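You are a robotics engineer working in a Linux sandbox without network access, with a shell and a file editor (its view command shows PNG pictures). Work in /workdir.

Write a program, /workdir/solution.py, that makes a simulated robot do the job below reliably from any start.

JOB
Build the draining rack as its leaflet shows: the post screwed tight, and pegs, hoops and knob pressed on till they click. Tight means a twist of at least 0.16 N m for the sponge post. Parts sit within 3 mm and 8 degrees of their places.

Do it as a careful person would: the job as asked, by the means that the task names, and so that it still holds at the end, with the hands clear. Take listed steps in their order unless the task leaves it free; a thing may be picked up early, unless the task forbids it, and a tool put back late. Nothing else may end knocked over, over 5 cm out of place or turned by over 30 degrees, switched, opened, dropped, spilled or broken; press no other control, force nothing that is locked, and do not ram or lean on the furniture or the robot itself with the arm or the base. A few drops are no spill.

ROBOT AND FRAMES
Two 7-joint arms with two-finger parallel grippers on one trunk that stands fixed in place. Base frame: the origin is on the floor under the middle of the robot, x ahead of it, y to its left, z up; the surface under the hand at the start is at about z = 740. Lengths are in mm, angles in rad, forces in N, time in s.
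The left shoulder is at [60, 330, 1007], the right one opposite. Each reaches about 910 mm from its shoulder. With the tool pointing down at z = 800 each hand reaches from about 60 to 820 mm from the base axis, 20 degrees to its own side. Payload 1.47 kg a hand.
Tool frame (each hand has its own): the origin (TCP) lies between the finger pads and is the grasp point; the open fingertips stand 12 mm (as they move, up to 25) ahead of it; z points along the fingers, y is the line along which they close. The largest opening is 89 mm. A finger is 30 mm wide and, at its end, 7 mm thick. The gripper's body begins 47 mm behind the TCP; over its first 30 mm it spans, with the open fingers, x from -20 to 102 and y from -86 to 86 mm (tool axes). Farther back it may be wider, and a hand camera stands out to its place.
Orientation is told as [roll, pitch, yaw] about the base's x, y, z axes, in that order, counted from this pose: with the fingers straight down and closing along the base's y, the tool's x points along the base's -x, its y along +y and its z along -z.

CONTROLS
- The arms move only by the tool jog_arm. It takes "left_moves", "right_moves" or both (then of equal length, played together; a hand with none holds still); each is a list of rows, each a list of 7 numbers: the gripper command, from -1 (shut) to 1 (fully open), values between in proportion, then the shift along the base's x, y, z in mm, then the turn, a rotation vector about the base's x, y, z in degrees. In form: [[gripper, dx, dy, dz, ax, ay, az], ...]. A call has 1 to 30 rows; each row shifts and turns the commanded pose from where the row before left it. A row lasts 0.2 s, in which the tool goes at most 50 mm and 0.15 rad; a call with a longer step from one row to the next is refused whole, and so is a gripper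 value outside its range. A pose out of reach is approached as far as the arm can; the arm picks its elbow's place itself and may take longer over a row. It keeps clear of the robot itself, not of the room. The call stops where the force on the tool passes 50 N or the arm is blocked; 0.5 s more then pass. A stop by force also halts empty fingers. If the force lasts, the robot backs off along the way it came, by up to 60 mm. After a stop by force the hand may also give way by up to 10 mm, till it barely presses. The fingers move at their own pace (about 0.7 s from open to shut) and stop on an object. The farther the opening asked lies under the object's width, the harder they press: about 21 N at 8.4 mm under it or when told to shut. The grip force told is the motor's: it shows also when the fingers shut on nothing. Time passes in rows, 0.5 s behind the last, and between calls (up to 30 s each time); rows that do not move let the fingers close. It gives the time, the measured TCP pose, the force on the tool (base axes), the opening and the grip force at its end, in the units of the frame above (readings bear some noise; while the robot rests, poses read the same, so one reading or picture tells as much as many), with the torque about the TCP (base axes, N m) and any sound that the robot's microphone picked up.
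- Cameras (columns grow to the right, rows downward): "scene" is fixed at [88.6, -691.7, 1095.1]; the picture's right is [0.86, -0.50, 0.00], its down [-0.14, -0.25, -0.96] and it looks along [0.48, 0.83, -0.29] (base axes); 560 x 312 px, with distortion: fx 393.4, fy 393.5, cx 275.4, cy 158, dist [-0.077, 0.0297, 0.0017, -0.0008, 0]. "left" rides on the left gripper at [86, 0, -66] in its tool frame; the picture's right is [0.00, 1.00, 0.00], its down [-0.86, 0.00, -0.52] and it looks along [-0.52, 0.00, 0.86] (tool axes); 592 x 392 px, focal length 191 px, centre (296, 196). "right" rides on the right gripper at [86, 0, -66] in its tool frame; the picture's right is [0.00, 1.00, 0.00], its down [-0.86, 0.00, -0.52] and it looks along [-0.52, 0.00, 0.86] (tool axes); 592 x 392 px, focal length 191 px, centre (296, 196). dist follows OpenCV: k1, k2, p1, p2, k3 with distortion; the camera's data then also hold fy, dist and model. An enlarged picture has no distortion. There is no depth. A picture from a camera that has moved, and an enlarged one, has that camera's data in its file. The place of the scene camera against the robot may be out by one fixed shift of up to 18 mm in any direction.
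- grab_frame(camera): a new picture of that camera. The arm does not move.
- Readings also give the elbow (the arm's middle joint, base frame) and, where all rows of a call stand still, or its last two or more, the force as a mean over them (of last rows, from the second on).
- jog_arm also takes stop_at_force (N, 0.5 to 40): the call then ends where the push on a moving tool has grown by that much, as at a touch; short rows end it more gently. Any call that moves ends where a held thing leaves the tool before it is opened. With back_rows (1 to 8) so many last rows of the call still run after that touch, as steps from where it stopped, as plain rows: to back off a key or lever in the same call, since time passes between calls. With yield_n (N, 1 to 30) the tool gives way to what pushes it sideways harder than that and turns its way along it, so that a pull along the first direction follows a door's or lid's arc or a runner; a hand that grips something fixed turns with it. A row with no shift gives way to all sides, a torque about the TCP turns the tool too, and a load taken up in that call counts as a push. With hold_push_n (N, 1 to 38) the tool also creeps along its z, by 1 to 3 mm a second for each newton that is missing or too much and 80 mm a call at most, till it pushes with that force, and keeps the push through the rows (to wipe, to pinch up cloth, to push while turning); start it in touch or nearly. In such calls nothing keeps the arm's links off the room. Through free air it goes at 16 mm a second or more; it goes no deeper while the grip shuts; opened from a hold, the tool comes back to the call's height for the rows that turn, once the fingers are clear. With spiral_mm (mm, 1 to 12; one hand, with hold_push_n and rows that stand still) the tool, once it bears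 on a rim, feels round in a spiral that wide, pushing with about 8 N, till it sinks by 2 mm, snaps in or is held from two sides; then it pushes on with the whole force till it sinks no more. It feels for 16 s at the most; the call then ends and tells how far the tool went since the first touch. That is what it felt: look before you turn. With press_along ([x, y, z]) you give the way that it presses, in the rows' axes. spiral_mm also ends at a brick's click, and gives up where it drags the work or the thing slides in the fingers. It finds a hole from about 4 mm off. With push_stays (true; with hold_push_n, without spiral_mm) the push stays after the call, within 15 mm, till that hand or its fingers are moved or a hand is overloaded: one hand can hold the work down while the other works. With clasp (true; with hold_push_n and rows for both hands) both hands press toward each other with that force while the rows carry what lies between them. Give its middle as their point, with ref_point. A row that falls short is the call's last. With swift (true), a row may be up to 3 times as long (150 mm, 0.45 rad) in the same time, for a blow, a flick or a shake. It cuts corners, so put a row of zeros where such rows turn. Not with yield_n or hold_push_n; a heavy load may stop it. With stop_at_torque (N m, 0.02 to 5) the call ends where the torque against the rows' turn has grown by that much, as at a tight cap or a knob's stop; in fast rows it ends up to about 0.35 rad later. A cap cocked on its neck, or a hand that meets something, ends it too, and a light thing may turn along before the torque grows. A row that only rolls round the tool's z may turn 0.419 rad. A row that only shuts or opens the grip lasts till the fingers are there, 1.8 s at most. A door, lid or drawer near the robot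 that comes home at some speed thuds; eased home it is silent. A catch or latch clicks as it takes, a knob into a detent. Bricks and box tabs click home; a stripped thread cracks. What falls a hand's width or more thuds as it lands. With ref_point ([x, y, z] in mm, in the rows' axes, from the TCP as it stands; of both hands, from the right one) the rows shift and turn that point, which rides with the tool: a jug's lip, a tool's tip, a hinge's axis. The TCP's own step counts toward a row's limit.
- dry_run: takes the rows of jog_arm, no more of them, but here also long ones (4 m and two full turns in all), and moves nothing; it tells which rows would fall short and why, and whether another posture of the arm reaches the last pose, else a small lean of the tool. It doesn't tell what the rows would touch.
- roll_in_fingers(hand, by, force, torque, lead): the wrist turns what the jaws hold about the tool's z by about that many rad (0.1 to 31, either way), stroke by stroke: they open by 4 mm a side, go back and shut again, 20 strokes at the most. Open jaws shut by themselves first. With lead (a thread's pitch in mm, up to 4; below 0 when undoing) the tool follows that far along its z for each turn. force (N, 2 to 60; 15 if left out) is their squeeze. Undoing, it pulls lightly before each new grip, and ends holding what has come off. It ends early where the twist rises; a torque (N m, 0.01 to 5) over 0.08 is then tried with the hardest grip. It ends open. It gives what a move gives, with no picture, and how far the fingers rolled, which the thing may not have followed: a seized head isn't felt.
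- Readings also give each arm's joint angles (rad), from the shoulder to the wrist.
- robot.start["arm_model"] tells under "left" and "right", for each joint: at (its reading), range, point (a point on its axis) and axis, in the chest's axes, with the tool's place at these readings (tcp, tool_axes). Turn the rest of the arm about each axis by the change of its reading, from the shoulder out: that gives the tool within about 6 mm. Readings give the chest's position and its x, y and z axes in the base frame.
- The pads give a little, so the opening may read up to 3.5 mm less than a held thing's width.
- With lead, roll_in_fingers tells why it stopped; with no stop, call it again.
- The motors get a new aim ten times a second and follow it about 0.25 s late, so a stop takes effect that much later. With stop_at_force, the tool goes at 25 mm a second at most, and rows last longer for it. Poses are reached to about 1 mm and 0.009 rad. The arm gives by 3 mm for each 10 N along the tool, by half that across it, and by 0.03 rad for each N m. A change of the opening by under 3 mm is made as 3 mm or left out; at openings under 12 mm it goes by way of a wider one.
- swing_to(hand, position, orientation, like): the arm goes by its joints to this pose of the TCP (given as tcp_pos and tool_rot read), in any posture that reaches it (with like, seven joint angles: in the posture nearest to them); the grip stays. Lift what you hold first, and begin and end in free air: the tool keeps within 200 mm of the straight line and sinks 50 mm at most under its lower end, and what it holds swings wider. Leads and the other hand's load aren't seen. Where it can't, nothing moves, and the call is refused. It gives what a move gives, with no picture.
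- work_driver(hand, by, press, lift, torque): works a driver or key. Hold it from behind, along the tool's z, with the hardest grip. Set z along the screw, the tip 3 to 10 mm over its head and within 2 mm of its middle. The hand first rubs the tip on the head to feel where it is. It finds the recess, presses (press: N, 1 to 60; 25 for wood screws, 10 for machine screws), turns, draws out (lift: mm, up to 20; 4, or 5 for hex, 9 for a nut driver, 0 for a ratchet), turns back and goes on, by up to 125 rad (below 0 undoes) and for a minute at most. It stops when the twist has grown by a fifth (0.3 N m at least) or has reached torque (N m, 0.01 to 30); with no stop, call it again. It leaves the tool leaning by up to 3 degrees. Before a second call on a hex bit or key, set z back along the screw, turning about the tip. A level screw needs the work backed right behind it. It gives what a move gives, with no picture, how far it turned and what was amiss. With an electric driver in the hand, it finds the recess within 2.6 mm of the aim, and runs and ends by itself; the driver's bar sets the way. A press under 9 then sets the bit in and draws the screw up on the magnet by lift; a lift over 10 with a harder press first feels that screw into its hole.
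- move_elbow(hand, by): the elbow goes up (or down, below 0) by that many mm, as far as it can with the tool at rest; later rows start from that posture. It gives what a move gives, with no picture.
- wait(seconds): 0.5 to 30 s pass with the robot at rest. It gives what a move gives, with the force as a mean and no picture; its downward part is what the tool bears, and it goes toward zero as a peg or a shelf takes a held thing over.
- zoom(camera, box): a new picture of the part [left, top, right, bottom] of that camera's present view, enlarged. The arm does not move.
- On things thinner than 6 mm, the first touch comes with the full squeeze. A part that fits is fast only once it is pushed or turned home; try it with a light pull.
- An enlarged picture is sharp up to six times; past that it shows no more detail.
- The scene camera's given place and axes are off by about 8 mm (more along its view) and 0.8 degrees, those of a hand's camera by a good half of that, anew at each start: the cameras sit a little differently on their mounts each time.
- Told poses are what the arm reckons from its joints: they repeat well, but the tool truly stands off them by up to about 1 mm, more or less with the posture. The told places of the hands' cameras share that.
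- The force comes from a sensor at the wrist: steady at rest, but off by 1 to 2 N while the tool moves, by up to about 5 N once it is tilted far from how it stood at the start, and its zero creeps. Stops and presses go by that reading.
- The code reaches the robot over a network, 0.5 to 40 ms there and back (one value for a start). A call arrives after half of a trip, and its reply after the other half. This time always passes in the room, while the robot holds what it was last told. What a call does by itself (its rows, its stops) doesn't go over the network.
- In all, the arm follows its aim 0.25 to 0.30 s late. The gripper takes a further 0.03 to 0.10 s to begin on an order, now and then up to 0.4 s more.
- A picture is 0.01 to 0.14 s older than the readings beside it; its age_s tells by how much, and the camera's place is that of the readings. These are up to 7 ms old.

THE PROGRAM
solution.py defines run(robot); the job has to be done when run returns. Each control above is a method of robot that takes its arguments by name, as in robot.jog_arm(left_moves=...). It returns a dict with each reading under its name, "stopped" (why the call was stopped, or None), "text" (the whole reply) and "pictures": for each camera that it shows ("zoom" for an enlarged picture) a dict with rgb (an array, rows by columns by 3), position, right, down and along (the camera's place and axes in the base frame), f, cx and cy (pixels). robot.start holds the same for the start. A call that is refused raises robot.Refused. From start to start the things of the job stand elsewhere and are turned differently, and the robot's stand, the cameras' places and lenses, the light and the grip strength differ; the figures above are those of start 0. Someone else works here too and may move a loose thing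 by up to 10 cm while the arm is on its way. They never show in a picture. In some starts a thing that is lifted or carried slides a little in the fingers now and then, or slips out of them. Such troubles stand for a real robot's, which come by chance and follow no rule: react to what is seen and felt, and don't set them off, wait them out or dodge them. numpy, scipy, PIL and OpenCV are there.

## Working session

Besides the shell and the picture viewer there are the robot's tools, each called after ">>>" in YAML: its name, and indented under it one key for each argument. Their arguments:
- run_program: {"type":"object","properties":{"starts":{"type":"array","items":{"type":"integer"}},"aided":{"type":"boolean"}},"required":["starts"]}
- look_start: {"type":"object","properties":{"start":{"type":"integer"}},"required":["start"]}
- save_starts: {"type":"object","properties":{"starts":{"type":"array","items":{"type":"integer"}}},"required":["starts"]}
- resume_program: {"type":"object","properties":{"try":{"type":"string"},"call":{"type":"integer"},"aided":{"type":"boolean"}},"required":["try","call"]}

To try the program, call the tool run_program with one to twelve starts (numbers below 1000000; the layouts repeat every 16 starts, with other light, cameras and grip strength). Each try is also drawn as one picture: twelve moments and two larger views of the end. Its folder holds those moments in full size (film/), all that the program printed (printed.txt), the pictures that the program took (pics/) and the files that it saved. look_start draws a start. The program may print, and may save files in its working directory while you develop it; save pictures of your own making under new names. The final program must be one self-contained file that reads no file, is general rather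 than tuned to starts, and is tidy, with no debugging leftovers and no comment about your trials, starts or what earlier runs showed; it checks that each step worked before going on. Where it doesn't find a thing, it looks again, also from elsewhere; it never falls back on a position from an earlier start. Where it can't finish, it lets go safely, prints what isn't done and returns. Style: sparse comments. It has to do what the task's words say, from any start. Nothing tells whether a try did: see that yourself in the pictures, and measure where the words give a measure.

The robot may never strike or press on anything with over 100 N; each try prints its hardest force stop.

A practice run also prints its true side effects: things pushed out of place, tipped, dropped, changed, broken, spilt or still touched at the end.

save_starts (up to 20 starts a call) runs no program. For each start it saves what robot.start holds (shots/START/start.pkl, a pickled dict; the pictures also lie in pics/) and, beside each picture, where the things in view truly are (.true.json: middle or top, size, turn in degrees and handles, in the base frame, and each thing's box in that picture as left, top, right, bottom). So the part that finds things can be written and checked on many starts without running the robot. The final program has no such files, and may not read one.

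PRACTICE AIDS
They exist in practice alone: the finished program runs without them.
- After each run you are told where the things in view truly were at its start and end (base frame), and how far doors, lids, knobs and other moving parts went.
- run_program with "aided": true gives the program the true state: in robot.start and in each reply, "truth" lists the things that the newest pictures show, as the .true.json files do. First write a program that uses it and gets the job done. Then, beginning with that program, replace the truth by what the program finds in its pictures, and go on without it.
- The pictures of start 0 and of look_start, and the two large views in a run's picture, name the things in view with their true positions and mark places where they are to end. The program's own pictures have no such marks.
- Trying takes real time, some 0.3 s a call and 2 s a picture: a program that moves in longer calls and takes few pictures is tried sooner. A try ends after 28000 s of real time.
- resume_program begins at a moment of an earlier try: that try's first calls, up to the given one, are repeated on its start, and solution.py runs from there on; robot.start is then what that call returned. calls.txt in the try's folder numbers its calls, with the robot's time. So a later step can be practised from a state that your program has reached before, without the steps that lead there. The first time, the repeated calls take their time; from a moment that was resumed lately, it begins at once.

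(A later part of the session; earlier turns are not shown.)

>>> run_program:
  starts: [16,17,18,19]
  aided: true

```text
start 16: the program ran to its end; ended at 159 s after 152 calls; force stops 0; side effects: none; picture: runs/015_start16/film.png
truly, at the start (base frame, mm): draining rack base middle [637.0, 6.0, 752.0], turned -92.0 degrees; peg tip middle [421.0, 197.0, 750.0], turned 54.0 degrees; peg tip middle [519.0, 69.0, 750.0], turned -105.0 degrees; peg tip middle [498.0, 203.0, 750.0], turned -26.0 degrees; peg tip middle [523.0, 363.0, 750.0], turned -176.0 degrees; cutlery beaker middle [660.0, -231.0, 780.0], turned -94.0 degrees; cutlery divider middle [514.0, -248.0, 788.0], turned -19.0 degrees; sponge dish middle [572.0, -330.0, 747.0], turned 80.0 degrees; brush hanger middle [501.0, -29.0, 747.0], turned -171.0 degrees; plate hoop middle [552.0, 277.0, 779.0], turned -119.0 degrees; plate hoop middle [675.0, 321.0, 779.0], turned -112.0 degrees; plate hoop middle [674.0, 258.0, 779.0], turned -106.0 degrees; plate hoop middle [632.0, 200.0, 779.0], turned -84.0 degrees; cup peg middle [833.0, 269.0, 750.0], turned 43.0 degrees; cup peg middle [427.0, 68.0, 750.0], turned -108.0 degrees; cup peg middle [412.0, 286.0, 750.0], turned -177.0 degrees
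truly, at the end (base frame, mm): draining rack base middle [637.0, 6.0, 752.0], turned -92.0 degrees; peg tip middle [421.0, 197.0, 750.0], turned 54.0 degrees; peg tip middle [519.0, 69.0, 750.0], turned -105.0 degrees; peg tip middle [498.0, 203.0, 750.0], turned -26.0 degrees; peg tip middle [523.0, 363.0, 750.0], turned -176.0 degrees; cutlery beaker middle [660.0, -231.0, 780.0], turned -94.0 degrees; cutlery divider middle [514.0, -248.0, 788.0], turned -19.0 degrees; sponge dish middle [572.0, -330.0, 747.0], turned 80.0 degrees; brush hanger middle [501.0, -29.0, 747.0], turned -171.0 degrees; plate hoop middle [552.0, 277.0, 779.0], turned -119.0 degrees; plate hoop middle [675.0, 321.0, 779.0], turned -112.0 degrees; plate hoop middle [674.0, 258.0, 779.0], turned -106.0 degrees; plate hoop middle [632.0, 200.0, 779.0], turned -84.0 degrees; cup peg middle [833.0, 269.0, 750.0], turned 43.0 degrees; cup peg middle [427.0, 68.0, 750.0], turned -108.0 degrees; cup peg middle [734.0, 146.0, 770.0], turned 129.0 degrees
[26] cup peg: the cup peg has slipped out of the fingers
Traceback (most recent call last):
  File "solution.py", line 1474, in run
    try: dev_run(robot) if 'dev_run' in globals() else _run(robot)
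         ~~~~~~~^^^^^^^
  File "solution.py", line 1483, in dev_run
    for i in which: job.do(STEPS[i])
                    ~~~~~~^^^^^^^^^^
  File "solution.py", line 1428, in g
    r = f(self, *a, **k)
  File "solution.py", line 1401, in do
    raise Trouble(f"the {seat.kind.name} could not be fitted")
<run_path>.Trouble: the cup peg could not be fitted

wall 242 sim 159

start 17: the program ran to its end; ended at 546 s after 432 calls; force stops 0; side effects: none; picture: runs/015_start17/film.png
truly, at the start (base frame, mm): draining rack base middle [637.0, -20.0, 752.0], turned -91.0 degrees; peg tip middle [451.0, 313.0, 750.0], turned -16.0 degrees; peg tip middle [410.0, 347.0, 750.0], turned 73.0 degrees; peg tip middle [512.0, 212.0, 750.0], turned -100.0 degrees; peg tip middle [561.0, 153.0, 750.0], turned -41.0 degrees; cutlery beaker middle [505.0, -222.0, 780.0], turned 59.0 degrees; cutlery divider middle [734.0, -273.0, 788.0], turned 74.0 degrees; sponge dish middle [406.0, -268.0, 747.0], turned 86.0 degrees; brush hanger middle [440.0, 36.0, 747.0], turned 83.0 degrees; plate hoop middle [587.0, 361.0, 779.0], turned -104.0 degrees; plate hoop middle [662.0, 282.0, 779.0], turned -84.0 degrees; plate hoop middle [643.0, 232.0, 779.0], turned -91.0 degrees; plate hoop middle [674.0, 162.0, 779.0], turned -104.0 degrees; cup peg middle [768.0, 284.0, 750.0], turned -68.0 degrees; cup peg middle [463.0, 196.0, 750.0], turned -139.0 degrees; cup peg middle [381.0, 250.0, 750.0], turned -141.0 degrees
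truly, at the end (base frame, mm): draining rack base middle [639.0, -37.0, 752.0], turned -96.0 degrees; peg tip middle [451.0, 313.0, 750.0], turned -16.0 degrees; peg tip middle [410.0, 347.0, 750.0], turned 73.0 degrees; peg tip middle [512.0, 212.0, 750.0], turned -100.0 degrees; peg tip middle [561.0, 153.0, 750.0], turned -41.0 degrees; cutlery beaker middle [505.0, -222.0, 780.0], turned 59.0 degrees; sponge dish middle [679.0, -137.0, 810.0], turned -10.0 degrees; brush hanger middle [678.0, -137.0, 851.0], turned 24.0 degrees; plate hoop middle [587.0, 361.0, 779.0], turned -104.0 degrees; plate hoop middle [662.0, 282.0, 779.0], turned -84.0 degrees; plate hoop middle [643.0, 232.0, 779.0], turned -91.0 degrees; plate hoop middle [674.0, 162.0, 779.0], turned -104.0 degrees; cup peg middle [768.0, 284.0, 750.0], turned -68.0 degrees; cup peg middle [463.0, 196.0, 750.0], turned -139.0 degrees; cup peg middle [381.0, 250.0, 750.0], turned -141.0 degrees; cup peg middle [594.0, 488.0, 750.0], turned -12.0 degrees
[122] NOT SITTING brush hanger
[144] knob: the right hand did not get through (None)
[166] knob: no knob is within reach
[185] knob: no knob is within reach
[204] knob: no knob is within reach
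[223] knob: no knob is within reach
[242] knob: no knob is within reach
[261] knob: no knob is within reach
[280] knob: no knob is within reach
[299] knob: no knob is within reach
[318] knob: no knob is within reach
[337] knob: no knob is within reach
[356] knob: no knob is within reach
[375] knob: no knob is within reach
[394] knob: no knob is within reach
[413] knob: no knob is within reach
[432] knob: no knob is within reach
Traceback (most recent call last):
  File "solution.py", line 1474, in run
    try: dev_run(robot) if 'dev_run' in globals() else _run(robot)
         ~~~~~~~^^^^^^^
  File "solution.py", line 1483, in dev_run
    for i in which: job.do(STEPS[i])
                    ~~~~~~^^^^^^^^^^
  File "solution.py", line 1428, in g
    r = f(self, *a, **k)
  File "solution.py", line 1401, in do
    raise Trouble(f"the {seat.kind.name} could not be fitted")
<run_path>.Trouble: the knob could not be fitted

wall 878 sim 546

start 18: the program ran to its end; ended at 99 s after 68 calls; force stops 0; side effects: none; picture: runs/015_start18/film.png
truly, at the start (base frame, mm): draining rack base middle [687.0, -112.0, 752.0], turned -87.0 degrees; peg tip middle [548.0, 149.0, 750.0], turned -41.0 degrees; peg tip middle [645.0, 131.0, 750.0], turned 73.0 degrees; peg tip middle [484.0, 94.0, 750.0], turned 40.0 degrees; peg tip middle [591.0, 191.0, 750.0], turned 1.0 degrees; cutlery beaker middle [686.0, -332.0, 780.0], turned -86.0 degrees; cutlery divider middle [819.0, -404.0, 788.0], turned 55.0 degrees; sponge dish middle [560.0, -329.0, 747.0], turned 162.0 degrees; brush hanger middle [473.0, -316.0, 747.0], turned 72.0 degrees; plate hoop middle [785.0, 256.0, 779.0], turned -78.0 degrees; plate hoop middle [689.0, 191.0, 779.0],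 turned -82.0 degrees; plate hoop middle [735.0, 131.0, 779.0], turned -80.0 degrees; plate hoop middle [647.0, 64.0, 779.0], turned -84.0 degrees; cup peg middle [449.0, 264.0, 750.0], turned 178.0 degrees; cup peg middle [526.0, 5.0, 750.0], turned 176.0 degrees; cup peg middle [534.0, -141.0, 750.0], turned -100.0 degrees
truly, at the end (base frame, mm): draining rack base middle [687.0, -112.0, 752.0], turned -87.0 degrees; peg tip middle [548.0, 149.0, 750.0], turned -41.0 degrees; peg tip middle [645.0, 131.0, 750.0], turned 73.0 degrees; peg tip middle [484.0, 94.0, 750.0], turned 40.0 degrees; peg tip middle [591.0, 191.0, 750.0], turned 1.0 degrees; cutlery beaker middle [654.0, -210.0, 792.0], turned -53.0 degrees; cutlery divider middle [653.0, -211.0, 804.0], turned 94.0 degrees; sponge dish middle [560.0, -329.0, 747.0], turned 162.0 degrees; brush hanger middle [473.0, -316.0, 747.0], turned 72.0 degrees; plate hoop middle [785.0, 256.0, 779.0], turned -78.0 degrees; plate hoop middle [689.0, 191.0, 779.0], turned -82.0 degrees; plate hoop middle [735.0, 131.0, 779.0], turned -80.0 degrees; plate hoop middle [655.0, 2.0, 791.0], turned -87.0 degrees; cup peg middle [449.0, 264.0, 750.0], turned 178.0 degrees; cup peg middle [526.0, 5.0, 750.0], turned 176.0 degrees; cup peg middle [534.0, -141.0, 750.0], turned -100.0 degrees
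[51] NOT SITTING cutlery divider
[67] plate hoop: the left hand did not get through (None)
[68] plate hoop: no plate hoop is within reach
[68] plate hoop: no plate hoop is within reach
[68] plate hoop: no plate hoop is within reach
[68] plate hoop: no plate hoop is within reach
[68] plate hoop: no plate hoop is within reach
[68] plate hoop: no plate hoop is within reach
[68] plate hoop: no plate hoop is within reach
[68] plate hoop: no plate hoop is within reach
[68] plate hoop: no plate hoop is within reach
[68] plate hoop: no plate hoop is within reach
[68] plate hoop: no plate hoop is within reach
[68] plate hoop: no plate hoop is within reach
[68] plate hoop: no plate hoop is within reach
[68] plate hoop: no plate hoop is within reach
[68] plate hoop: no plate hoop is within reach
Traceback (most recent call last):
  File "solution.py", line 1474, in run
    try: dev_run(robot) if 'dev_run' in globals() else _run(robot)
         ~~~~~~~^^^^^^^
  File "solution.py", line 1483, in dev_run
    for i in which: job.do(STEPS[i])
                    ~~~~~~^^^^^^^^^^
  File "solution.py", line 1428, in g
    r = f(self, *a, **k)
  File "solution.py", line 1401, in do
    raise Trouble(f"the {seat.kind.name} could not be fitted")
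<run_path>.Trouble: the plate hoop could not be fitted

wall 214 sim 98

start 19: the program ran to its end; ended at 597 s after 436 calls; force stops 0; side effects: none; picture: runs/015_start19/film.png
truly, at the start (base frame, mm): draining rack base middle [639.0, -87.0, 752.0], turned -89.0 degrees; peg tip middle [531.0, 336.0, 750.0], turned -18.0 degrees; peg tip middle [466.0, -118.0, 750.0], turned 68.0 degrees; peg tip middle [501.0, 247.0, 750.0], turned 106.0 degrees; peg tip middle [501.0, -270.0, 750.0], turned -9.0 degrees; cutlery beaker middle [424.0, -238.0, 780.0], turned -23.0 degrees; cutlery divider middle [796.0, -395.0, 788.0], turned -55.0 degrees; sponge dish middle [391.0, -366.0, 747.0], turned -144.0 degrees; brush hanger middle [476.0, -50.0, 747.0], turned 45.0 degrees; plate hoop middle [692.0, 247.0, 779.0], turned -92.0 degrees; plate hoop middle [691.0, 194.0, 779.0], turned -86.0 degrees; plate hoop middle [598.0, 136.0, 779.0], turned -103.0 degrees; plate hoop middle [662.0, 83.0, 779.0], turned -92.0 degrees; cup peg middle [426.0, 98.0, 750.0], turned -76.0 degrees; cup peg middle [582.0, 210.0, 750.0], turned -87.0 degrees; cup peg middle [368.0, -16.0, 750.0], turned 99.0 degrees
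truly, at the end (base frame, mm): draining rack base middle [632.0, -86.0, 752.0], turned -91.0 degrees; peg tip middle [531.0, 336.0, 750.0], turned -18.0 degrees; peg tip middle [466.0, -118.0, 750.0], turned 68.0 degrees; peg tip middle [501.0, 247.0, 750.0], turned 106.0 degrees; peg tip middle [501.0, -270.0, 750.0], turned -9.0 degrees; cutlery beaker middle [424.0, -238.0, 780.0], turned -23.0 degrees; sponge dish middle [681.0, -182.0, 810.0], turned -98.0 degrees; brush hanger middle [680.0, -182.0, 851.0], turned 30.0 degrees; plate hoop middle [692.0, 247.0, 779.0], turned -92.0 degrees; plate hoop middle [691.0, 194.0, 779.0], turned -86.0 degrees; plate hoop middle [598.0, 136.0, 779.0], turned -103.0 degrees; plate hoop middle [662.0, 83.0, 779.0], turned -92.0 degrees; cup peg middle [426.0, 98.0, 750.0], turned -76.0 degrees; cup peg middle [582.0, 210.0, 750.0], turned -87.0 degrees; cup peg middle [368.0, -16.0, 750.0], turned 99.0 degrees; cup peg middle [386.0, -97.0, 750.0], turned -176.0 degrees
[102] NOT SITTING sponge dish
[149] knob: the left hand did not get through (None)
[170] knob: no knob is within reach
[189] knob: no knob is within reach
[208] knob: no knob is within reach
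[227] knob: no knob is within reach
[246] knob: no knob is within reach
[265] knob: no knob is within reach
[284] knob: no knob is within reach
[303] knob: no knob is within reach
[322] knob: no knob is within reach
[341] knob: no knob is within reach
[360] knob: no knob is within reach
[379] knob: no knob is within reach
[398] knob: no knob is within reach
[417] knob: no knob is within reach
[436] knob: no knob is within reach
Traceback (most recent call last):
  File "solution.py", line 1474, in run
    try: dev_run(robot) if 'dev_run' in globals() else _run(robot)
         ~~~~~~~^^^^^^^
  File "solution.py", line 1483, in dev_run
    for i in which: job.do(STEPS[i])
                    ~~~~~~^^^^^^^^^^
  File "solution.py", line 1428, in g
    r = f(self, *a, **k)
  File "solution.py", line 1401, in do
    raise Trouble(f"the {seat.kind.name} could not be fitted")
<run_path>.Trouble: the knob could not be fitted

wall 945 sim 597
```

```bash
cd /workdir/runs; head -42 015_start16/log.txt | cut -c1-230; echo; head -75 015_start18/log.txt | cut -c1-200 | grep -v stock
```

```text
[0 0]  survey
[19 20] stock [('beaker', 660, -232), ('divider', 514, -249), ('hoop', 552, 277), ('hoop', 632, 200), ('hoop', 674, 258), ('hoop', 674, 321), ('peg', 412, 287), ('peg', 422, 72), ('peg', 426, 366), ('peg', 838, 268), ('tip', 423, 
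[19 20] STEP 0 cup peg
[19 20] MOVE cup peg [412.2 287.4 754.4] right lean 65+ skew 0 cost 3.7 final
[21 36]    sight_part q 0.90 n 168 [0.5 0.4 0.2]
[23 39]     jog_arm r 5 {'stop_at_force': 7} [403.3 285.1 770.5] F [ 0.2  0.1 -0.1] w 27.6  
[24 40]     grip 0 14.0 27.7 [403.3 285.1 770.4] [ 0.2 -0.1 -0.2]
[24 40]  insert
[26 46]     jog_arm r 1 {'stop_at_force': 7} [676.1 114.5 825.3] F [ 0.1 -0.2 -0.3] w 0.0 stopped in row 1 (right hand): the held thing left the tool 
[26 46] PRINT cup peg: the cup peg has slipped out of the fingers
[26 46]  recover
[26 46]  search
[32 53] MOVE cup peg [709.1 125.2 781. ] right lean 30+ skew 0 cost 2.3 final
[34 55]    sight_part q 0.25 n 75 [-0.8  2.3 -0. ]
[34 55]  search
[40 60] MOVE cup peg [708.4 125.5 781. ] right lean 30+ skew 0 cost 2.3 final
[42 62]    sight_part q 0.28 n 75 [-0.4  2.4  0. ]
[42 62]  search
[48 68] MOVE cup peg [708.9 126.1 781. ] right lean 30+ skew 0 cost 2.3 final
[50 71]    sight_part q 0.32 n 75 [-1.   2.1  0. ]
[50 71]  search
[56 76] MOVE cup peg [708.8 125.5 781. ] right lean 30+ skew 0 cost 2.3 final
[58 78]    sight_part q 0.29 n 75 [-0.8  3.  -0. ]
[58 78]  search
[64 83] MOVE cup peg [708.7 126.1 781. ] right lean 30+ skew 0 cost 2.3 final
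[66 85]    sight_part q 0.25 n 75 [ 0.8 -0.3 -0. ]
[66 85]  search
[72 90] MOVE cup peg [708.3 125.6 781. ] right lean 30+ skew 0 cost 2.3 final
[74 92]    sight_part q 0.29 n 75 [ 1.5  3.4 -0. ]
[74 92]  search
[80 98] MOVE cup peg [708.2 125.2 781. ] right lean 30+ skew 0 cost 2.3 final
[82 100]    sight_part q 0.32 n 75 [-0.4  2.8  0. ]
[82 100]  search
[88 105] MOVE cup peg [708.1 127.3 781. ] right lean 30+ skew 0 cost 2.3 final
[90 107]    sight_part q 0.28 n 75 [-0.2  0.7 -0. ]
[90 107]  search
[96 111] MOVE cup peg [709.2 125.4 781. ] right lean 30+ skew 0 cost 2.3 final
[98 113]    sight_part q 0.34 n 75 [-0.3  0.7 -0. ]
[98 113]  search
[104 118] MOVE cup peg [708.6 125.8 781. ] right lean 30+ skew 0 cost 2.3 final
[106 120]    sight_part q 0.27 n 75 [ 1.   1.3 -0. ]
[106 120]  search

[0 0]  survey
[19 20] STEP 16 cutlery beaker
[19 20] MOVE cutlery beaker [ 687.8 -334.3  780. ] right lean 0+ skew 0 cost 2.3 final
[21 32]    sight_part q 0.58 n 248 [-0.5  1.   0. ]
[23 36]     jog_arm r 5 {'stop_at_force': 7} [ 687.2 -333.9  816.3] F [ 0.5 -0.1  0.4] w 72.0  
[24 37]     grip 0 57.5 27.9 [ 687.3 -333.6  816.5] [0.5 0.  0.4]
[24 37]  insert
[26 40]     jog_arm r 1 {'stop_at_force': 7} [ 655.3 -210.8  847.7] F [ 0.   0.3 -0.2] w 57.5  
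[27 40]    sight_load q 0.88 n 191 [-0.1  0.1 -1.5  0.1 -0.5  0. ]
[27 40]    sight_rack q 0.93 n 138 [ 0.5  0.8 -0.4  0.1]
[30 44]     jog_arm r 9 {'stop_at_force': 5} [ 656.  -210.3  836.4] F [-0.3 -0.2  0.2] w 57.5 stopped in row 6 (right hand): TOUCH 
[31 46]     jog_arm r 10 {'hold_push_n': 8, 'spiral_mm': 4, 'press_along': [0, 0, -1]} [ 655.4 -211.1  828.7] F [-0.1  0.4  0.8] w 57.5 stopped in row 10 (right hand): it sank and bears again, or is h
[32 48]     grip 72.0 71.5 0.0 [ 655.4 -211.2  828.7] [0.2 0.  0.2]
[35 50]    sight_rack q 0.64 n 369 [ 0.5 -0.2 -0.  -0.1]
[35 50]    sits q 0.73 n 244 [ 0.1 -0.1 -0.8]
[35 50] STEP 17 cutlery divider
[35 50] MOVE cutlery divider [ 820.3 -406.6  788. ] right lean 30+ skew 0 cost 2.3 final
[37 52]    sight_part q 0.74 n 182 [-0.2  1.3 -3.7]
[37 52]    sight_part q 0.76 n 181 [-0.1  0.  -0.5]
[39 55]     jog_arm r 5 {'stop_at_force': 7} [ 814.6 -407.   850.8] F [ 1.4  0.8 -1.6] w 29.2  
[40 56]     grip 0 16.0 27.7 [ 814.6 -407.2  850.8] [ 1.3  0.8 -1.7]
[40 56]  insert
[42 59]     jog_arm r 1 {'stop_at_force': 7} [ 651.  -214.7  952.4] F [ 1.8  0.7 -0.8] w 16.0  
[43 59]    sight_load q 0.79 n 91 [ 0.9  0.  -0.1  0.2  0.5 -0. ]
[43 59]    sight_rack q 0.79 n 151 [-0.5 -0.9  0.3  0.2]
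[46 68]     jog_arm r 30 {'stop_at_force': 5} [ 650.2 -216.1  886.1] F [ 1.3  0.6 -1. ] w 16.0  
[47 71]     jog_arm r 12 {'stop_at_force': 5} [ 650.6 -215.9  867.1] F [ 1.8  1.2 -0.1] w 16.0 stopped in row 12 (right hand): TOUCH 
[48 72]     grip 29.5 29.5 0.1 [ 650.5 -216.1  866.8] [ 1.5  1.2 -1. ]
[51 74]    sight_rack q 0.58 n 434 [-0.1 -0.1  0.1  0.1]
[51 74]    sits q 0.08 n 186 [-0.1  0.   0. ]
[51 74] PRINT NOT SITTING cutlery divider
[51 74] STEP 8 plate hoop
[51 74] MOVE plate hoop [648.5  63.4 779. ] left lean 0+ skew 0 cost 2.4 final
[54 80]    sight_part q 0.36 n 240 [-0.7  0.  -0.7]
[56 83]     jog_arm l 5 {'stop_at_force': 7} [638.   61.8 831. ] F [-0.2 -0.5 -0.4] w 19.2  
[57 84]     grip 0 6.0 27.3 [637.9  61.8 831. ] [-0.4 -0.2 -0.3]
[57 84]  insert
[59 86]     jog_arm l 1 {'stop_at_force': 7} [644.7   0.1 862.1] F [-0.3 -0.2 -0.3] w 6.0  
[60 86]    sight_load q 0.70 n 157 [-0.  -0.2 -0.2  0.9  0.1 -0.3]
[60 86]    sight_rack q 0.55 n 328 [-1.2 -0.1 -1.  -0.3]
[63 91]     jog_arm l 9 {'stop_at_force': 5} [646.1   2.4 845. ] F [-0.3  0.   0.3] w 6.0 stopped in row 9 (left hand): TOUCH 
[63 91]  click
[64 93]     jog_arm l 6 {'stop_at_force': 20} [646.4   1.  844.4] F [-4.3  0.2 14. ] w 6.0  
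[65 95]     jog_arm l 8 {'stop_at_force': 32} [649.1   2.  834.6] F [-4.7  2.6 19.6] w 5.5  snap
[66 97]     grip 19.7 20.0 0.0 [649.    2.1 834.4] [ 0.2 -0.3 -0.1]
[67 98] PRINT plate hoop: the left hand did not get through (None)
[67 98]  recover
[68 98] PRINT plate hoop: no plate hoop is within reach
[68 98]  recover
[68 98] PRINT plate hoop: no plate hoop is within reach
[68 98]  recover
[68 98] PRINT plate hoop: no plate hoop is within reach
[68 98]  recover
[68 98] PRINT plate hoop: no plate hoop is within reach
[68 98]  recover
[68 98] PRINT plate hoop: no plate hoop is within reach
[68 98]  recover
[68 98] PRINT plate hoop: no plate hoop is within reach
[68 98]  recover
[68 98] PRINT plate hoop: no plate hoop is within reach
[68 98]  recover
[68 98] PRINT plate hoop: no plate hoop is within reach
[68 98]  recover
[68 98] PRINT plate hoop: no plate hoop is within reach
[68 98]  recover
[68 98] PRINT plate hoop: no plate hoop is within reach
[68 98]  recover
[68 98] PRINT plate hoop: no plate hoop is within reach
[68 98]  recover
[68 98] PRINT plate hoop: no plate hoop is within reach
[68 98]  recover
[68 98] PRINT plate hoop: no plate hoop is within reach
[68 98]  recover
[68 98] PRINT plate hoop: no plate hoop is within reach
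```

```bash
cd /workdir/runs; awk '/^\[150 /{exit}1' 015_start17/log.txt | cut -c1-210 | grep -v stock | head -150
```

```text
[0 0]  survey
[19 16] STEP 12 sponge post
[19 16]  draw_near
[19 16] MOVE sponge post [ 495.4 -128.7  756.1] right lean 45- skew 0 cost 6.2 [ 613.1 -254.9  786.7]
[21 30]    sight_part q 0.79 n 273 [ 2.8 -3.9  0.5]
[23 34]     jog_arm r 5 {'stop_at_force': 7} [ 496.9 -131.1  771. ] F [ 0.  -0.1 -0.2] w 32.0  
[24 35]     grip 0 17.6 26.1 [ 497.  -131.1  771.2] [-0.1 -0.4  0.2]
[24 35]  put_down
[26 39]    sight_load q 0.73 n 186 [-0.9 -0.2 -0.1  0.2 -1.6  0. ]
[27 40]     jog_arm r 1 {'stop_at_force': 7} [ 612.8 -255.3  798.1] F [-0.2 -0.1 -0.5] w 17.6  
[28 42]     jog_arm r 9 {'stop_at_force': 3} [ 613.  -255.   789.1] F [-0.1  0.2  0.3] w 17.6 stopped in row 8 (right hand): TOUCH 
[29 43]     grip 31.7 32.0 0.1 [ 613.  -254.9  789.1] [0.1 0.  0.2]
[30 44]  draw_near
[30 44] MOVE sponge post [ 608. -236.  794.] right lean 0+ skew 0 cost 2.0 final
[32 46]    sight_part q 0.53 n 160 [-0.4  0.9  0. ]
[34 50]     jog_arm r 5 {'stop_at_force': 7} [ 607.3 -235.8  817.8] F [-0.3  0.   0.1] w 26.8  
[35 51]     grip 0 12.8 25.7 [ 607.6 -236.3  817.9] [-0.3 -0.2  0.2]
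[35 51]  insert
[38 56]     jog_arm r 1 {'stop_at_force': 7} [ 685.1 -116.6  852.3] F [-0.1 -0.1 -0.8] w 12.8  
[39 56]    sight_load q 0.79 n 114 [-0.1  0.1  0.3 -0.  -2.1 -0. ]
[39 56]    sight_rack q 0.94 n 359 [ 0.9  0.  -0.3  0.1]
[42 60]     jog_arm r 10 {'stop_at_force': 5} [ 684.1 -117.4  835.1] F [ 1.  -2.2  0.4] w 12.8 stopped in row 8 (right hand): TOUCH 
[42 60]  screw
[43 61]     wait r 0 {'seconds': 0.5} [ 684.1 -117.4  835.1] F [ 1.1 -2.3  0.2] w 12.8  
[43 61]     twist 0.000 roll 2.36
[44 65]     jog_arm r 13 {'hold_push_n': 5} [ 683.7 -116.   833.3] F [1.6 0.1 2.6] w 12.8  
[45 66]     grip 30 30.0 0.0 [ 684.3 -116.3  831.2] [0.  0.1 0.1]
[47 70]     grip 0 12.8 26.2 [ 684.  -117.2  831.9] [ 0.4 -1.3  1.5]
[48 71]     wait r 0 {'seconds': 0.5} [ 684.  -117.2  831.9] F [ 1.  -1.8  1.8] w 12.8  
[48 71]     twist 0.000 roll 2.40
[49 74]     jog_arm r 13 {'hold_push_n': 5} [ 683.7 -116.1  830.5] F [1.9 0.2 3.6] w 12.8  
[50 76]     grip 30 30.0 0.1 [ 683.9 -115.8  830.3] [-0.3  0.1  0. ]
[52 80]     grip 0 12.8 25.5 [ 684.1 -116.9  830. ] [-1.4 -1.2  2.8]
[53 81]     wait r 0 {'seconds': 0.5} [ 684.1 -116.9  830. ] F [-1.5 -1.2  2.8] w 12.8  
[53 81]     twist -0.030 roll 2.38
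[54 84]     jog_arm r 13 {'hold_push_n': 5} [ 683.7 -116.   829.3] F [-1.2  0.5  4.9] w 12.8  
[55 86]     wait r 0 {'seconds': 0.5} [ 683.7 -116.   829.3] F [-1.   0.8  4.7] w 12.8  
[55 86]     twist 0.020 roll -2.31
[56 87]     grip 30 30.0 0.0 [ 683.7 -116.   829.2] [0.  0.1 0. ]
[58 91]     grip 0 18.0 25.7 [ 684.5 -116.7  826.6] [ 1.4 -0.3  0. ]
[59 92]     wait r 0 {'seconds': 0.5} [ 684.5 -116.7  826.6] F [ 1.8 -0.7  0.1] w 18.0  
[59 92]     twist 0.000 roll 2.35
[60 96]     jog_arm r 13 {'hold_push_n': 5} [ 684.  -115.7  824.8] F [-1.  -0.1  3.7] w 18.0  
[61 97]     wait r 0 {'seconds': 0.5} [ 684.  -115.7  824.8] F [-1.1 -0.2  3.6] w 18.0  
[61 97]     twist 0.020 roll -2.32
[62 98]     grip 30 30.0 0.0 [ 684.5 -116.6  822.8] [-0.2 -0.2  0. ]
[64 102]     grip 0 18.0 25.9 [ 684.4 -116.4  823.5] [-0.4 -0.7  0.1]
[65 103]     wait r 0 {'seconds': 0.5} [ 684.4 -116.4  823.5] F [-0.3 -1.   0.1] w 18.0  
[65 103]     twist -0.010 roll 2.34
[66 106]     jog_arm r 13 {'hold_push_n': 5} [ 683.7 -116.8  821.5] F [-5.7 -1.9  5.7] w 18.0  
[67 108]     wait r 0 {'seconds': 0.5} [ 683.7 -116.8  821.5] F [-5.4 -1.9  5. ] w 18.0  
[67 108]     twist 0.120 roll -2.31
[68 109]     grip 28.0 28.0 0.0 [ 683.7 -116.9  821.5] [-0.1 -0.1  0. ]
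[69 110]  tighten
[71 113]    sight_rack q 0.76 n 537 [-1.  -0.5  0.2 -0.1]
[73 119]     jog_arm r 3 {'stop_at_force': 7} [ 685.2 -123.7  788.4] F [0.1 0.5 0.3] w 44.0  
[74 120]     wait r 0 {'seconds': 0.5} [ 685.3 -124.2  788.2] F [0.  0.  0.1] w 44.0  
[74 120]     twist -0.010 roll -1.20
[75 121]     grip 0 30.0 26.5 [ 685.1 -124.2  788.2] [-0.6  0.   0.2]
[77 123]     wait r 0 {'seconds': 0.5} [ 684.8 -124.4  788.1] F [-0.7 -0.5  2.5] w 30.0  
[77 123]     twist 0.126 roll -1.21
[79 125]     wait r 0 {'seconds': 0.5} [ 684.3 -124.6  788.1] F [0.  0.4 2.5] w 29.6  
[79 125]     twist 0.099 roll -1.22
[81 127]     wait r 0 {'seconds': 0.5} [ 684.  -123.7  788.3] F [1.1 0.5 0.2] w 29.6  
[81 127]     twist 0.136 roll -1.24
[83 129]     wait r 0 {'seconds': 0.5} [ 683.6 -122.9  788. ] F [0.3 2.6 0.4] w 29.2  
[83 129]     twist 0.226 roll -1.25
[85 131]     wait r 0 {'seconds': 0.5} [ 683.1 -123.1  788. ] F [1.7 3.1 0.1] w 29.6  
[85 131]     twist 0.191 roll -1.27
[87 133]     wait r 0 {'seconds': 0.5} [ 683.  -123.   788.3] F [-0.8  2.4  0.6] w 29.6  
[87 133]     twist 0.249 roll -1.28
[88 134]     grip 44 43.6 0.0 [ 683.1 -124.6  787.8] [0.1 0.1 0.1]
[91 136]    sight_rack q 0.79 n 473 [-0.   0.   0.  -0.1]
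[91 136]    sits q 0.65 n 212 [0.  0.1 0.3]
[91 136] STEP 13 sponge dish
[91 136] MOVE sponge dish [ 406.1 -268.4  747.5] right lean 15+ skew 0 cost 2.7 final
[93 142]    sight_part q 0.91 n 194 [ 0.   0.3 -0. ]
[95 145]     jog_arm r 5 {'stop_at_force': 7} [ 406.2 -269.2  767.5] F [0.1 0.  0.1] w 73.6  
[96 146]     grip 0 58.8 26.9 [ 406.  -269.2  767.5] [0.1 0.  0.1]
[96 146]  insert
[98 151]     jog_arm r 1 {'stop_at_force': 7} [ 684.1 -116.5  897.5] F [-0.1  0.  -0.2] w 58.8  
[99 151]    sight_load q 0.97 n 145 [-0.4  0.  -0.6  0.  -0.9 -0. ]
[99 151]    sight_rack q 0.86 n 150 [ 0.1  0.1 -0.1 -0.1]
[102 159]     jog_arm r 30 {'stop_at_force': 5} [ 684.4 -116.8  831.9] F [ 0.1  0.1 -0.1] w 58.8  
[103 160]     jog_arm r 3 {'stop_at_force': 5} [ 684.4 -116.9  829.8] F [0.  0.  0.1] w 58.8 stopped in row 3 (right hand): TOUCH 
[104 161]     grip 74.0 74.0 0.1 [ 684.4 -116.9  829.7] [0.1 0.  0.1]
[107 163]    sight_rack q 0.96 n 435 [-0.3  0.  -0.2 -0. ]
[107 163]    sits q 0.97 n 194 [0.  0.1 0.6]
[107 163] STEP 14 brush hanger
[107 163] MOVE brush hanger [440.4  34.9 747.1] right lean 0+ skew 0 cost 2.1 final
[109 166]    sight_part q 0.93 n 150 [0.2 0.1 0. ]
[109 166]    sight_part q 0.95 n 150 [0.  0.  0.5]
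[111 169]     jog_arm r 5 {'stop_at_force': 7} [440.5  35.3 766. ] F [0.  0.1 0. ] w 61.2  
[112 171]     grip 0 46.8 26.4 [440.7  35.6 766.2] [-0.1  0.1  2.7]
[112 171]  insert
[114 175]     jog_arm r 1 {'stop_at_force': 7} [ 685.  -117.8  895.7] F [0.1 0.  0. ] w 46.8  
[115 175]    sight_load q 0.79 n 108 [-0.5 -0.  -0.4  0.  -1.5 -0. ]
[115 175]    sight_rack q 0.94 n 238 [-0.1 -0.4  0.1  0.1]
[118 180]     jog_arm r 14 {'stop_at_force': 5} [ 685.4 -117.1  870.5] F [-0.2 -0.2  0.9] w 46.8 stopped in row 13 (right hand): TOUCH 
[119 180]     grip 60.8 60.8 0.1 [ 685.4 -117.1  870.4] [-0.1  0.   0.2]
[122 182]    sight_rack q 0.74 n 530 [ 0.2  0.2 -0.6 -0.1]
[122 182]    sits q 0.93 n 148 [-0.9  0.5  2.8]
[122 182] PRINT NOT SITTING brush hanger
[122 182] STEP 15 knob
[122 182] MOVE knob [425.2 -31.  750. ] right lean 15+ skew 0 cost 2.4 final
[124 185]    sight_part q 0.77 n 75 [0.9 0.5 0. ]
[126 189]     jog_arm r 5 {'stop_at_force': 7} [424.3 -29.3 775.8] F [0.  0.  0.3] w 34.8  
[127 190]     grip 0 20.8 26.1 [424.2 -29.2 776.9] [-0.1  0.1  0.3]
[127 190]  insert
[129 193]     jog_arm r 1 {'stop_at_force': 7} [ 682.4 -116.1  905.5] F [0.  0.1 0. ] w 20.8  
[130 193]    sight_load q 0.76 n 46 [ 0.3  0.1 -1.2  0.   2.9 -0. ]
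[130 193]    sight_rack q 0.80 n 321 [-0.1 -0.2  0.1  0. ]
[133 197]     jog_arm r 9 {'stop_at_force': 5} [ 681.6 -114.6  891.4] F [-0.2  0.   0.9] w 20.8 stopped in row 8 (right hand): TOUCH 
[134 206]     jog_arm r 10 {'hold_push_n': 8, 'spiral_mm': 4, 'press_along': [0, 0, -1]} [ 676.5 -122.3  891.3] F [3.7 1.7 8.8] w 20.8  
[136 208]     jog_arm r 1 {'stop_at_force': 7} [ 680.3 -115.   907.3] F [-0.1  0.   0.1] w 20.8  
[137 208]    sight_load q 0.78 n 45 [-0.4  0.  -0.5 -0.   1.4 -0. ]
[137 208]    sight_rack q 0.62 n 297 [ 5.  -1.6  0.3 -2.6]
[140 211]     jog_arm r 9 {'stop_at_force': 5} [ 675.2 -122.2  899.9] F [-0.1 -0.1  0.1] w 20.8 stopped in row 4 (right hand): TOUCH 
[141 227]     jog_arm r 10 {'hold_push_n': 8, 'spiral_mm': 4, 'press_along': [0, 0, -1]} [ 675.9 -137.1  891.5] F [-1.1  3.3  7. ] w 20.8  
[141 227]  click
[142 228]     jog_arm r 6 {'stop_at_force': 20} [ 676.  -136.8  890.2] F [-7.2  1.6 18.9] w 20.8  snap
[143 230]     grip 35.0 34.8 0.0 [ 677.1 -137.   889.8] [-0.1  0.1  0.2]
[144 230] PRINT knob: the right hand did not get through (None)
[144 230]  recover
[145 231]  survey
[166 251] PRINT knob: no knob is within reach
[166 251]  recover
[166 251]  survey
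[185 272] PRINT knob: no knob is within reach
[185 272]  recover
[185 272]  survey
[204 293] PRINT knob: no knob is within reach
[204 293]  recover
[204 293]  survey
[223 314] PRINT knob: no knob is within reach
[223 314]  recover
[223 314]  survey
[242 335] PRINT knob: no knob is within reach
[242 335]  recover
[242 335]  survey
[261 357] PRINT knob: no knob is within reach
[261 357]  recover
[261 357]  survey
[280 378] PRINT knob: no knob is within reach
[280 378]  recover
[280 378]  survey
[299 399] PRINT knob: no knob is within reach
[299 399]  recover
[299 399]  survey
[318 420] PRINT knob: no knob is within reach
```

```bash
cd /workdir && wc -l src/* dev/*.py && cat build.sh && cat src/a_math.py src/b_shapes.py
```

```text
    87 src/a_math.py
   139 src/b_shapes.py
   177 src/c_arm.py
   159 src/d_vision.py
   178 src/e_find.py
    78 src/f_terrain.py
   148 src/g_plan.py
   443 src/h_job.py
    39 dev/base1.py
    27 dev/cal1.py
    31 dev/col1.py
    34 dev/collect.py
     3 dev/data.py
    24 dev/env.py
    43 dev/fing1.py
   100 dev/geo0.py
    63 dev/hooks.py
    20 dev/ik1.py
    10 dev/leaf1.py
    91 dev/lib0.py
    30 dev/meas1.py
    41 dev/meas2.py
    36 dev/meas3.py
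    20 dev/mont.py
     6 dev/only.py
    37 dev/plan1.py
    20 dev/plan2.py
    24 dev/sur1.py
    20 dev/sur2.py
    15 dev/top1.py
  2143 total
#!/bin/bash
# ./build.sh [dev files...]: joins the sources (and any dev files) into solution.py
cd /workdir; python3 - "$@" <<'P'
import sys,glob
parts=[open(f).read().strip('\n') for f in sorted(glob.glob('src/[a-z]_*.py'))+sys.argv[1:]]
s='\n\n\n'.join(parts)+'\n'; compile(s,'solution.py','exec'); open('solution.py','w').write(s); print(s.count('\n'),'lines')
P
"""Builds the draining rack. Lengths are in mm; poses are 4x4 matrices in the robot's base frame."""
from dataclasses import dataclass, replace
from functools import lru_cache

import cv2
import numpy as np
from scipy.spatial import ConvexHull
from scipy.spatial.transform import Rotation

TABLE = 740.0
X, Y, Z = np.eye(3)
DOWN = np.diag([-1.0, 1.0, -1.0])
inv = np.linalg.inv
norm = np.linalg.norm


class Trouble(Exception):
    """A step did not work out."""


# ---------------------------------------------------------------- poses

def frame(rotation, position):
    rotation = np.asarray(rotation, float)
    pose = np.zeros(rotation.shape[:-2] + (4, 4))
    pose[..., :3, :3], pose[..., :3, 3], pose[..., 3, 3] = rotation, position, 1
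    return pose


def shift(x=0.0, y=0.0, z=0.0):
    return frame(np.eye(3), (x, y, z))


def spin(vector):
    return Rotation.from_rotvec(vector).as_matrix()


def turn(axis, degrees):
    return frame(spin(np.multiply.outer(np.radians(degrees), axis)), 0)


def about(point, degrees):
    """A turn about the upright line through a point."""
    centre = frame(np.broadcast_to(np.eye(3), np.shape(point) + (3,)), point)
    return centre @ turn(Z, degrees) @ inv(centre)


def nudge(six):
    return frame(spin(six[3:]), six[:3])


def apply(pose, points):
    return points @ np.swapaxes(pose[..., :3, :3], -1, -2) + (pose[..., None, :3, 3] if np.ndim(points) > 1 else pose[..., :3, 3])


def unit(vector):
    return vector / np.maximum(norm(vector, axis=-1, keepdims=True), 1e-9)


def turn_between(a, b):
    return Rotation.from_matrix(b[..., :3, :3] @ np.swapaxes(a[..., :3, :3], -1, -2)).as_rotvec()


def angle_between(a, b):
    return np.degrees(np.arccos(np.clip(np.sum(a * b, -1), -1, 1)))


def wrap(angle, period=2 * np.pi):
    return (angle + period / 2) % period - period / 2


def split(pose):
    """A tool pose as position, lean from straight down (two numbers) and twist."""
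    along = pose[..., :3, 2]
    axis = np.cross(-Z, along)
    lean = unit(axis) * np.arctan2(norm(axis, axis=-1), -along[..., 2])[..., None]
    rest = spin(-lean) @ pose[..., :3, :3] @ DOWN
    twist = np.arctan2(rest[..., 1, 0], rest[..., 0, 0])
    return np.concatenate([pose[..., :3, 3], lean[..., :2], twist[..., None]], -1)


def join(six):
    flat = np.reshape(six, (-1, 6))
    rotation = spin(flat[:, 3:] * [1, 1, 0]) @ spin(flat[:, 3:] * Z) @ DOWN
    return frame(rotation, flat[:, :3]).reshape(np.shape(six)[:-1] + (4, 4))


# ---------------------------------------------------------------- shapes: lists of convex solids, each given by its corners

def lathe(bottom, top, radius, top_radius=None, x=0.0, y=0.0, sides=36):
    angles = np.arange(sides) * 2 * np.pi / sides
    ring = np.c_[np.cos(angles), np.sin(angles), np.zeros(sides)] * (1 + (np.pi / sides) ** 2 / 3)
    return np.vstack([ring * radius + (x, y, bottom), ring * (top_radius or radius) + (x, y, top)])


def box(xs, ys, zs):
    return np.array([(x, y, z) for x in xs for y in ys for z in zs], float)


def rod(start, end, radius):
    along = unit(np.subtract(end, start, dtype=float))
    across = unit(np.cross(along, X if abs(along[0]) < 0.9 else Y))
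    pose = frame(np.array([across, np.cross(along, across), along]).T, start)
    return apply(pose, lathe(0, norm(np.subtract(end, start)), radius, sides=20))


def placed(pose, solids):
    return [apply(pose, solid) for solid in solids]


def fingertip(opening):
    return np.sqrt(55 ** 2 - (35.47 - (89 - opening) / 2) ** 2) - 30.04


def finger_solids(opening):
    tip, inner = fingertip(opening) - 0.55, opening / 2 + 0.4
    pad = [(side * (12.85 + 2.7 * np.cos(a)), z + way * 2.7 * np.sin(a))
           for side in (-1, 1) for way, z in ((1, tip - 2.7), (-1, tip - 36.3)) for a in np.linspace(0, np.pi / 2, 4)]
    return ([np.array([(x, side * y, z) for x, z in pad for y in (inner, inner + 6.6)]) for side in (-1, 1)]
            + [box((-7.6, 7.6), (side * (inner + 2), side * (inner + 13.4)), (tip - 36, tip - 11)) for side in (-1, 1)])


def gripper_solids(opening):
    tip, inner = fingertip(opening), opening / 2
    solids = finger_solids(opening) + [np.vstack([box((-22, 22), (-51, 51), [-42]), box((-37, 37), (-51, 51), (-85, -150))])]
    for side in (-1, 1):
        solids.append(np.vstack([box((-18, 18), (side * (inner + 3), side * (inner + 25)), [tip - 42]),
                                 box((-18, 18), (side * 15, side * (inner + 46)), (tip - 66, tip - 86))]))
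    return solids


WRIST = [box((78, 106), (-14, 14), (-94, -62)), rod((92, 0, -78), (37, 0, -122), 8), box((-56, -33), (-20, 20), (-117, -80)),
         lathe(-290, -150, 46, sides=16)]

PEG_STUDS = [(x, 57) for x in (-118, -72, -26, 20)]
HOOP_STUDS = [(x, -25) for x in (-118, -84, -50, -16)]
POST_STUD, RING = (94, 51), (94, -37)
FLOOR = 12.0
TRAY = box((-139, 139), (-81, 81), (0, 16))
STUD_TOPS = ([lathe(23.3, 23.4, 5, None, x, y, 24) for x, y in PEG_STUDS]
             + [lathe(21.9, 22, 4, None, x, y + side, 24) for x, y in HOOP_STUDS for side in (-35, 35)])
RING_TOP = [lathe(21.1, 21.2, 33.5, None, *RING, 60)]
LEAFLET_LEAN = np.radians(29)


def hoop_solids():
    arch = [(0, 15 + 20 * np.cos(a), 55 + 20 * np.sin(a)) for a in np.linspace(0, np.pi / 2, 5)]
    line = [(0, 35, 15), *arch, *[(0, -y, z) for _, y, z in arch[::-1]], (0, -35, 15)]
    return ([lathe(0, 15.5, 9.6, y=y) for y in (-35, 35)] + [rod((0, -35, 7.7), (0, 35, 7.7), 7.5)]
            + [rod(a, b, 2.9) for a, b in zip(line, line[1:])])


def six_pins():
    return [lathe(9.3, 14.3, 2.6, None, 19.2 * np.cos(a), 19.2 * np.sin(a), 16) for a in np.arange(6) * np.pi / 3]


def vanes(bottom, top):
    return [box((-24.5, 24.5), (-1, 1), (bottom, top)), box((-1, 1), (-24.5, 24.5), (bottom, top))]


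@dataclass(eq=False)
class Kind:
    """A kind of part. Its frame lies in the middle of its underside, z up as it is fitted."""
    name: str
    colour: str
    solids: list
    tilts: tuple            # how it can rest on the table: degrees about its y axis, the usual way first
    folds: int = 0          # how many turns about z look alike; 0 if it is round
    marks: list = None      # details that show its turn

    def rest(self, tilt):
        corners = apply(turn(Y, tilt), np.vstack(self.solids))
        return shift(-(corners[:, 0].min() + corners[:, 0].max()) / 2, 0, TABLE - corners[:, 2].min()) @ turn(Y, tilt)

    def turns(self, tilt, step):
        if tilt % 180:
            return np.arange(0, 360, step)
        return np.arange(0, 360 / self.folds, step) if self.folds else np.zeros(1)


BASE = Kind("base", "grey", [TRAY], (0,), 2)
PEG = Kind("cup peg", "green", [lathe(0, 16, 13.4), lathe(16, 70, 7.4, 6.1), lathe(70, 82, 4)], (97.7, 0))
TIP = Kind("peg tip", "red", [lathe(0, 16.7, 9.4), lathe(16.7, 20.5, 9.4, 7.2)], (0, 90, 180))
HOOP = Kind("plate hoop", "blue", hoop_solids(), (0, 95.6), 2)
POST = Kind("sponge post", "steel", [lathe(0, 17, 15), lathe(17, 49.4, 9), lathe(49.4, 88, 6.2), lathe(88, 108, 3.5)], (97.2, 0))
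DISH = Kind("sponge dish", "orange", [lathe(0, 15, 30, sides=60)], (0, 180))
HANGER = Kind("brush hanger", "yellow", [lathe(0, 9.3, 23.4, sides=60), *six_pins()], (0, 180), 6, six_pins())
KNOB = Kind("knob", "black", [lathe(0, 20, 10.5)], (0, 90))
BEAKER = Kind("cutlery beaker", "blue", [lathe(0, 80, 29, sides=60)], (0, 90))
DIVIDER = Kind("cutlery divider", "green", [lathe(0, 3, 25, sides=60), *vanes(3, 75), lathe(75, 96, 7.75)], (0, 90), 4, vanes(74, 75))
LEAFLET = Kind("leaflet", "white", [box((z * np.tan(LEAFLET_LEAN) - 4, 190), (-212, 212), (0, z + 12)) for z in range(0, 250, 12)], (0,))
KIT = {BEAKER: 1, DIVIDER: 1, HOOP: 4, PEG: 4, TIP: 4, DISH: 1, HANGER: 1, KNOB: 1, POST: 1}


@dataclass(eq=False)
class Seat:
    """A part's place on the base."""
    kind: Kind
    pose: np.ndarray
    entry: float            # how far above its place the part meets the rack
    click: bool = False


STEPS = ([Seat(PEG, shift(x, y, FLOOR), 11.5, True) for x, y in PEG_STUDS]
         + [Seat(TIP, shift(x, y, 82), 12) for x, y in PEG_STUDS]
         + [Seat(HOOP, shift(x, y, FLOOR), 10, True) for x, y in HOOP_STUDS]
         + [Seat(POST, shift(*POST_STUD, FLOOR), 12), Seat(DISH, shift(*POST_STUD, 61.4), 58.6),
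            Seat(HANGER, shift(*POST_STUD, 100), 20), Seat(KNOB, shift(*POST_STUD, 109.3), 10.7, True),
            Seat(BEAKER, shift(*RING, FLOOR), 9.2), Seat(DIVIDER, shift(*RING, 15.5), 76.5)])


@dataclass(eq=False)
class Part:
    kind: Kind
    pose: np.ndarray

    @property
    def solids(self):
        return placed(self.pose, self.kind.solids)

    @property
    def middle(self):
        corners = np.vstack(self.solids)
        return (corners.min(0) + corners.max(0)) / 2
```

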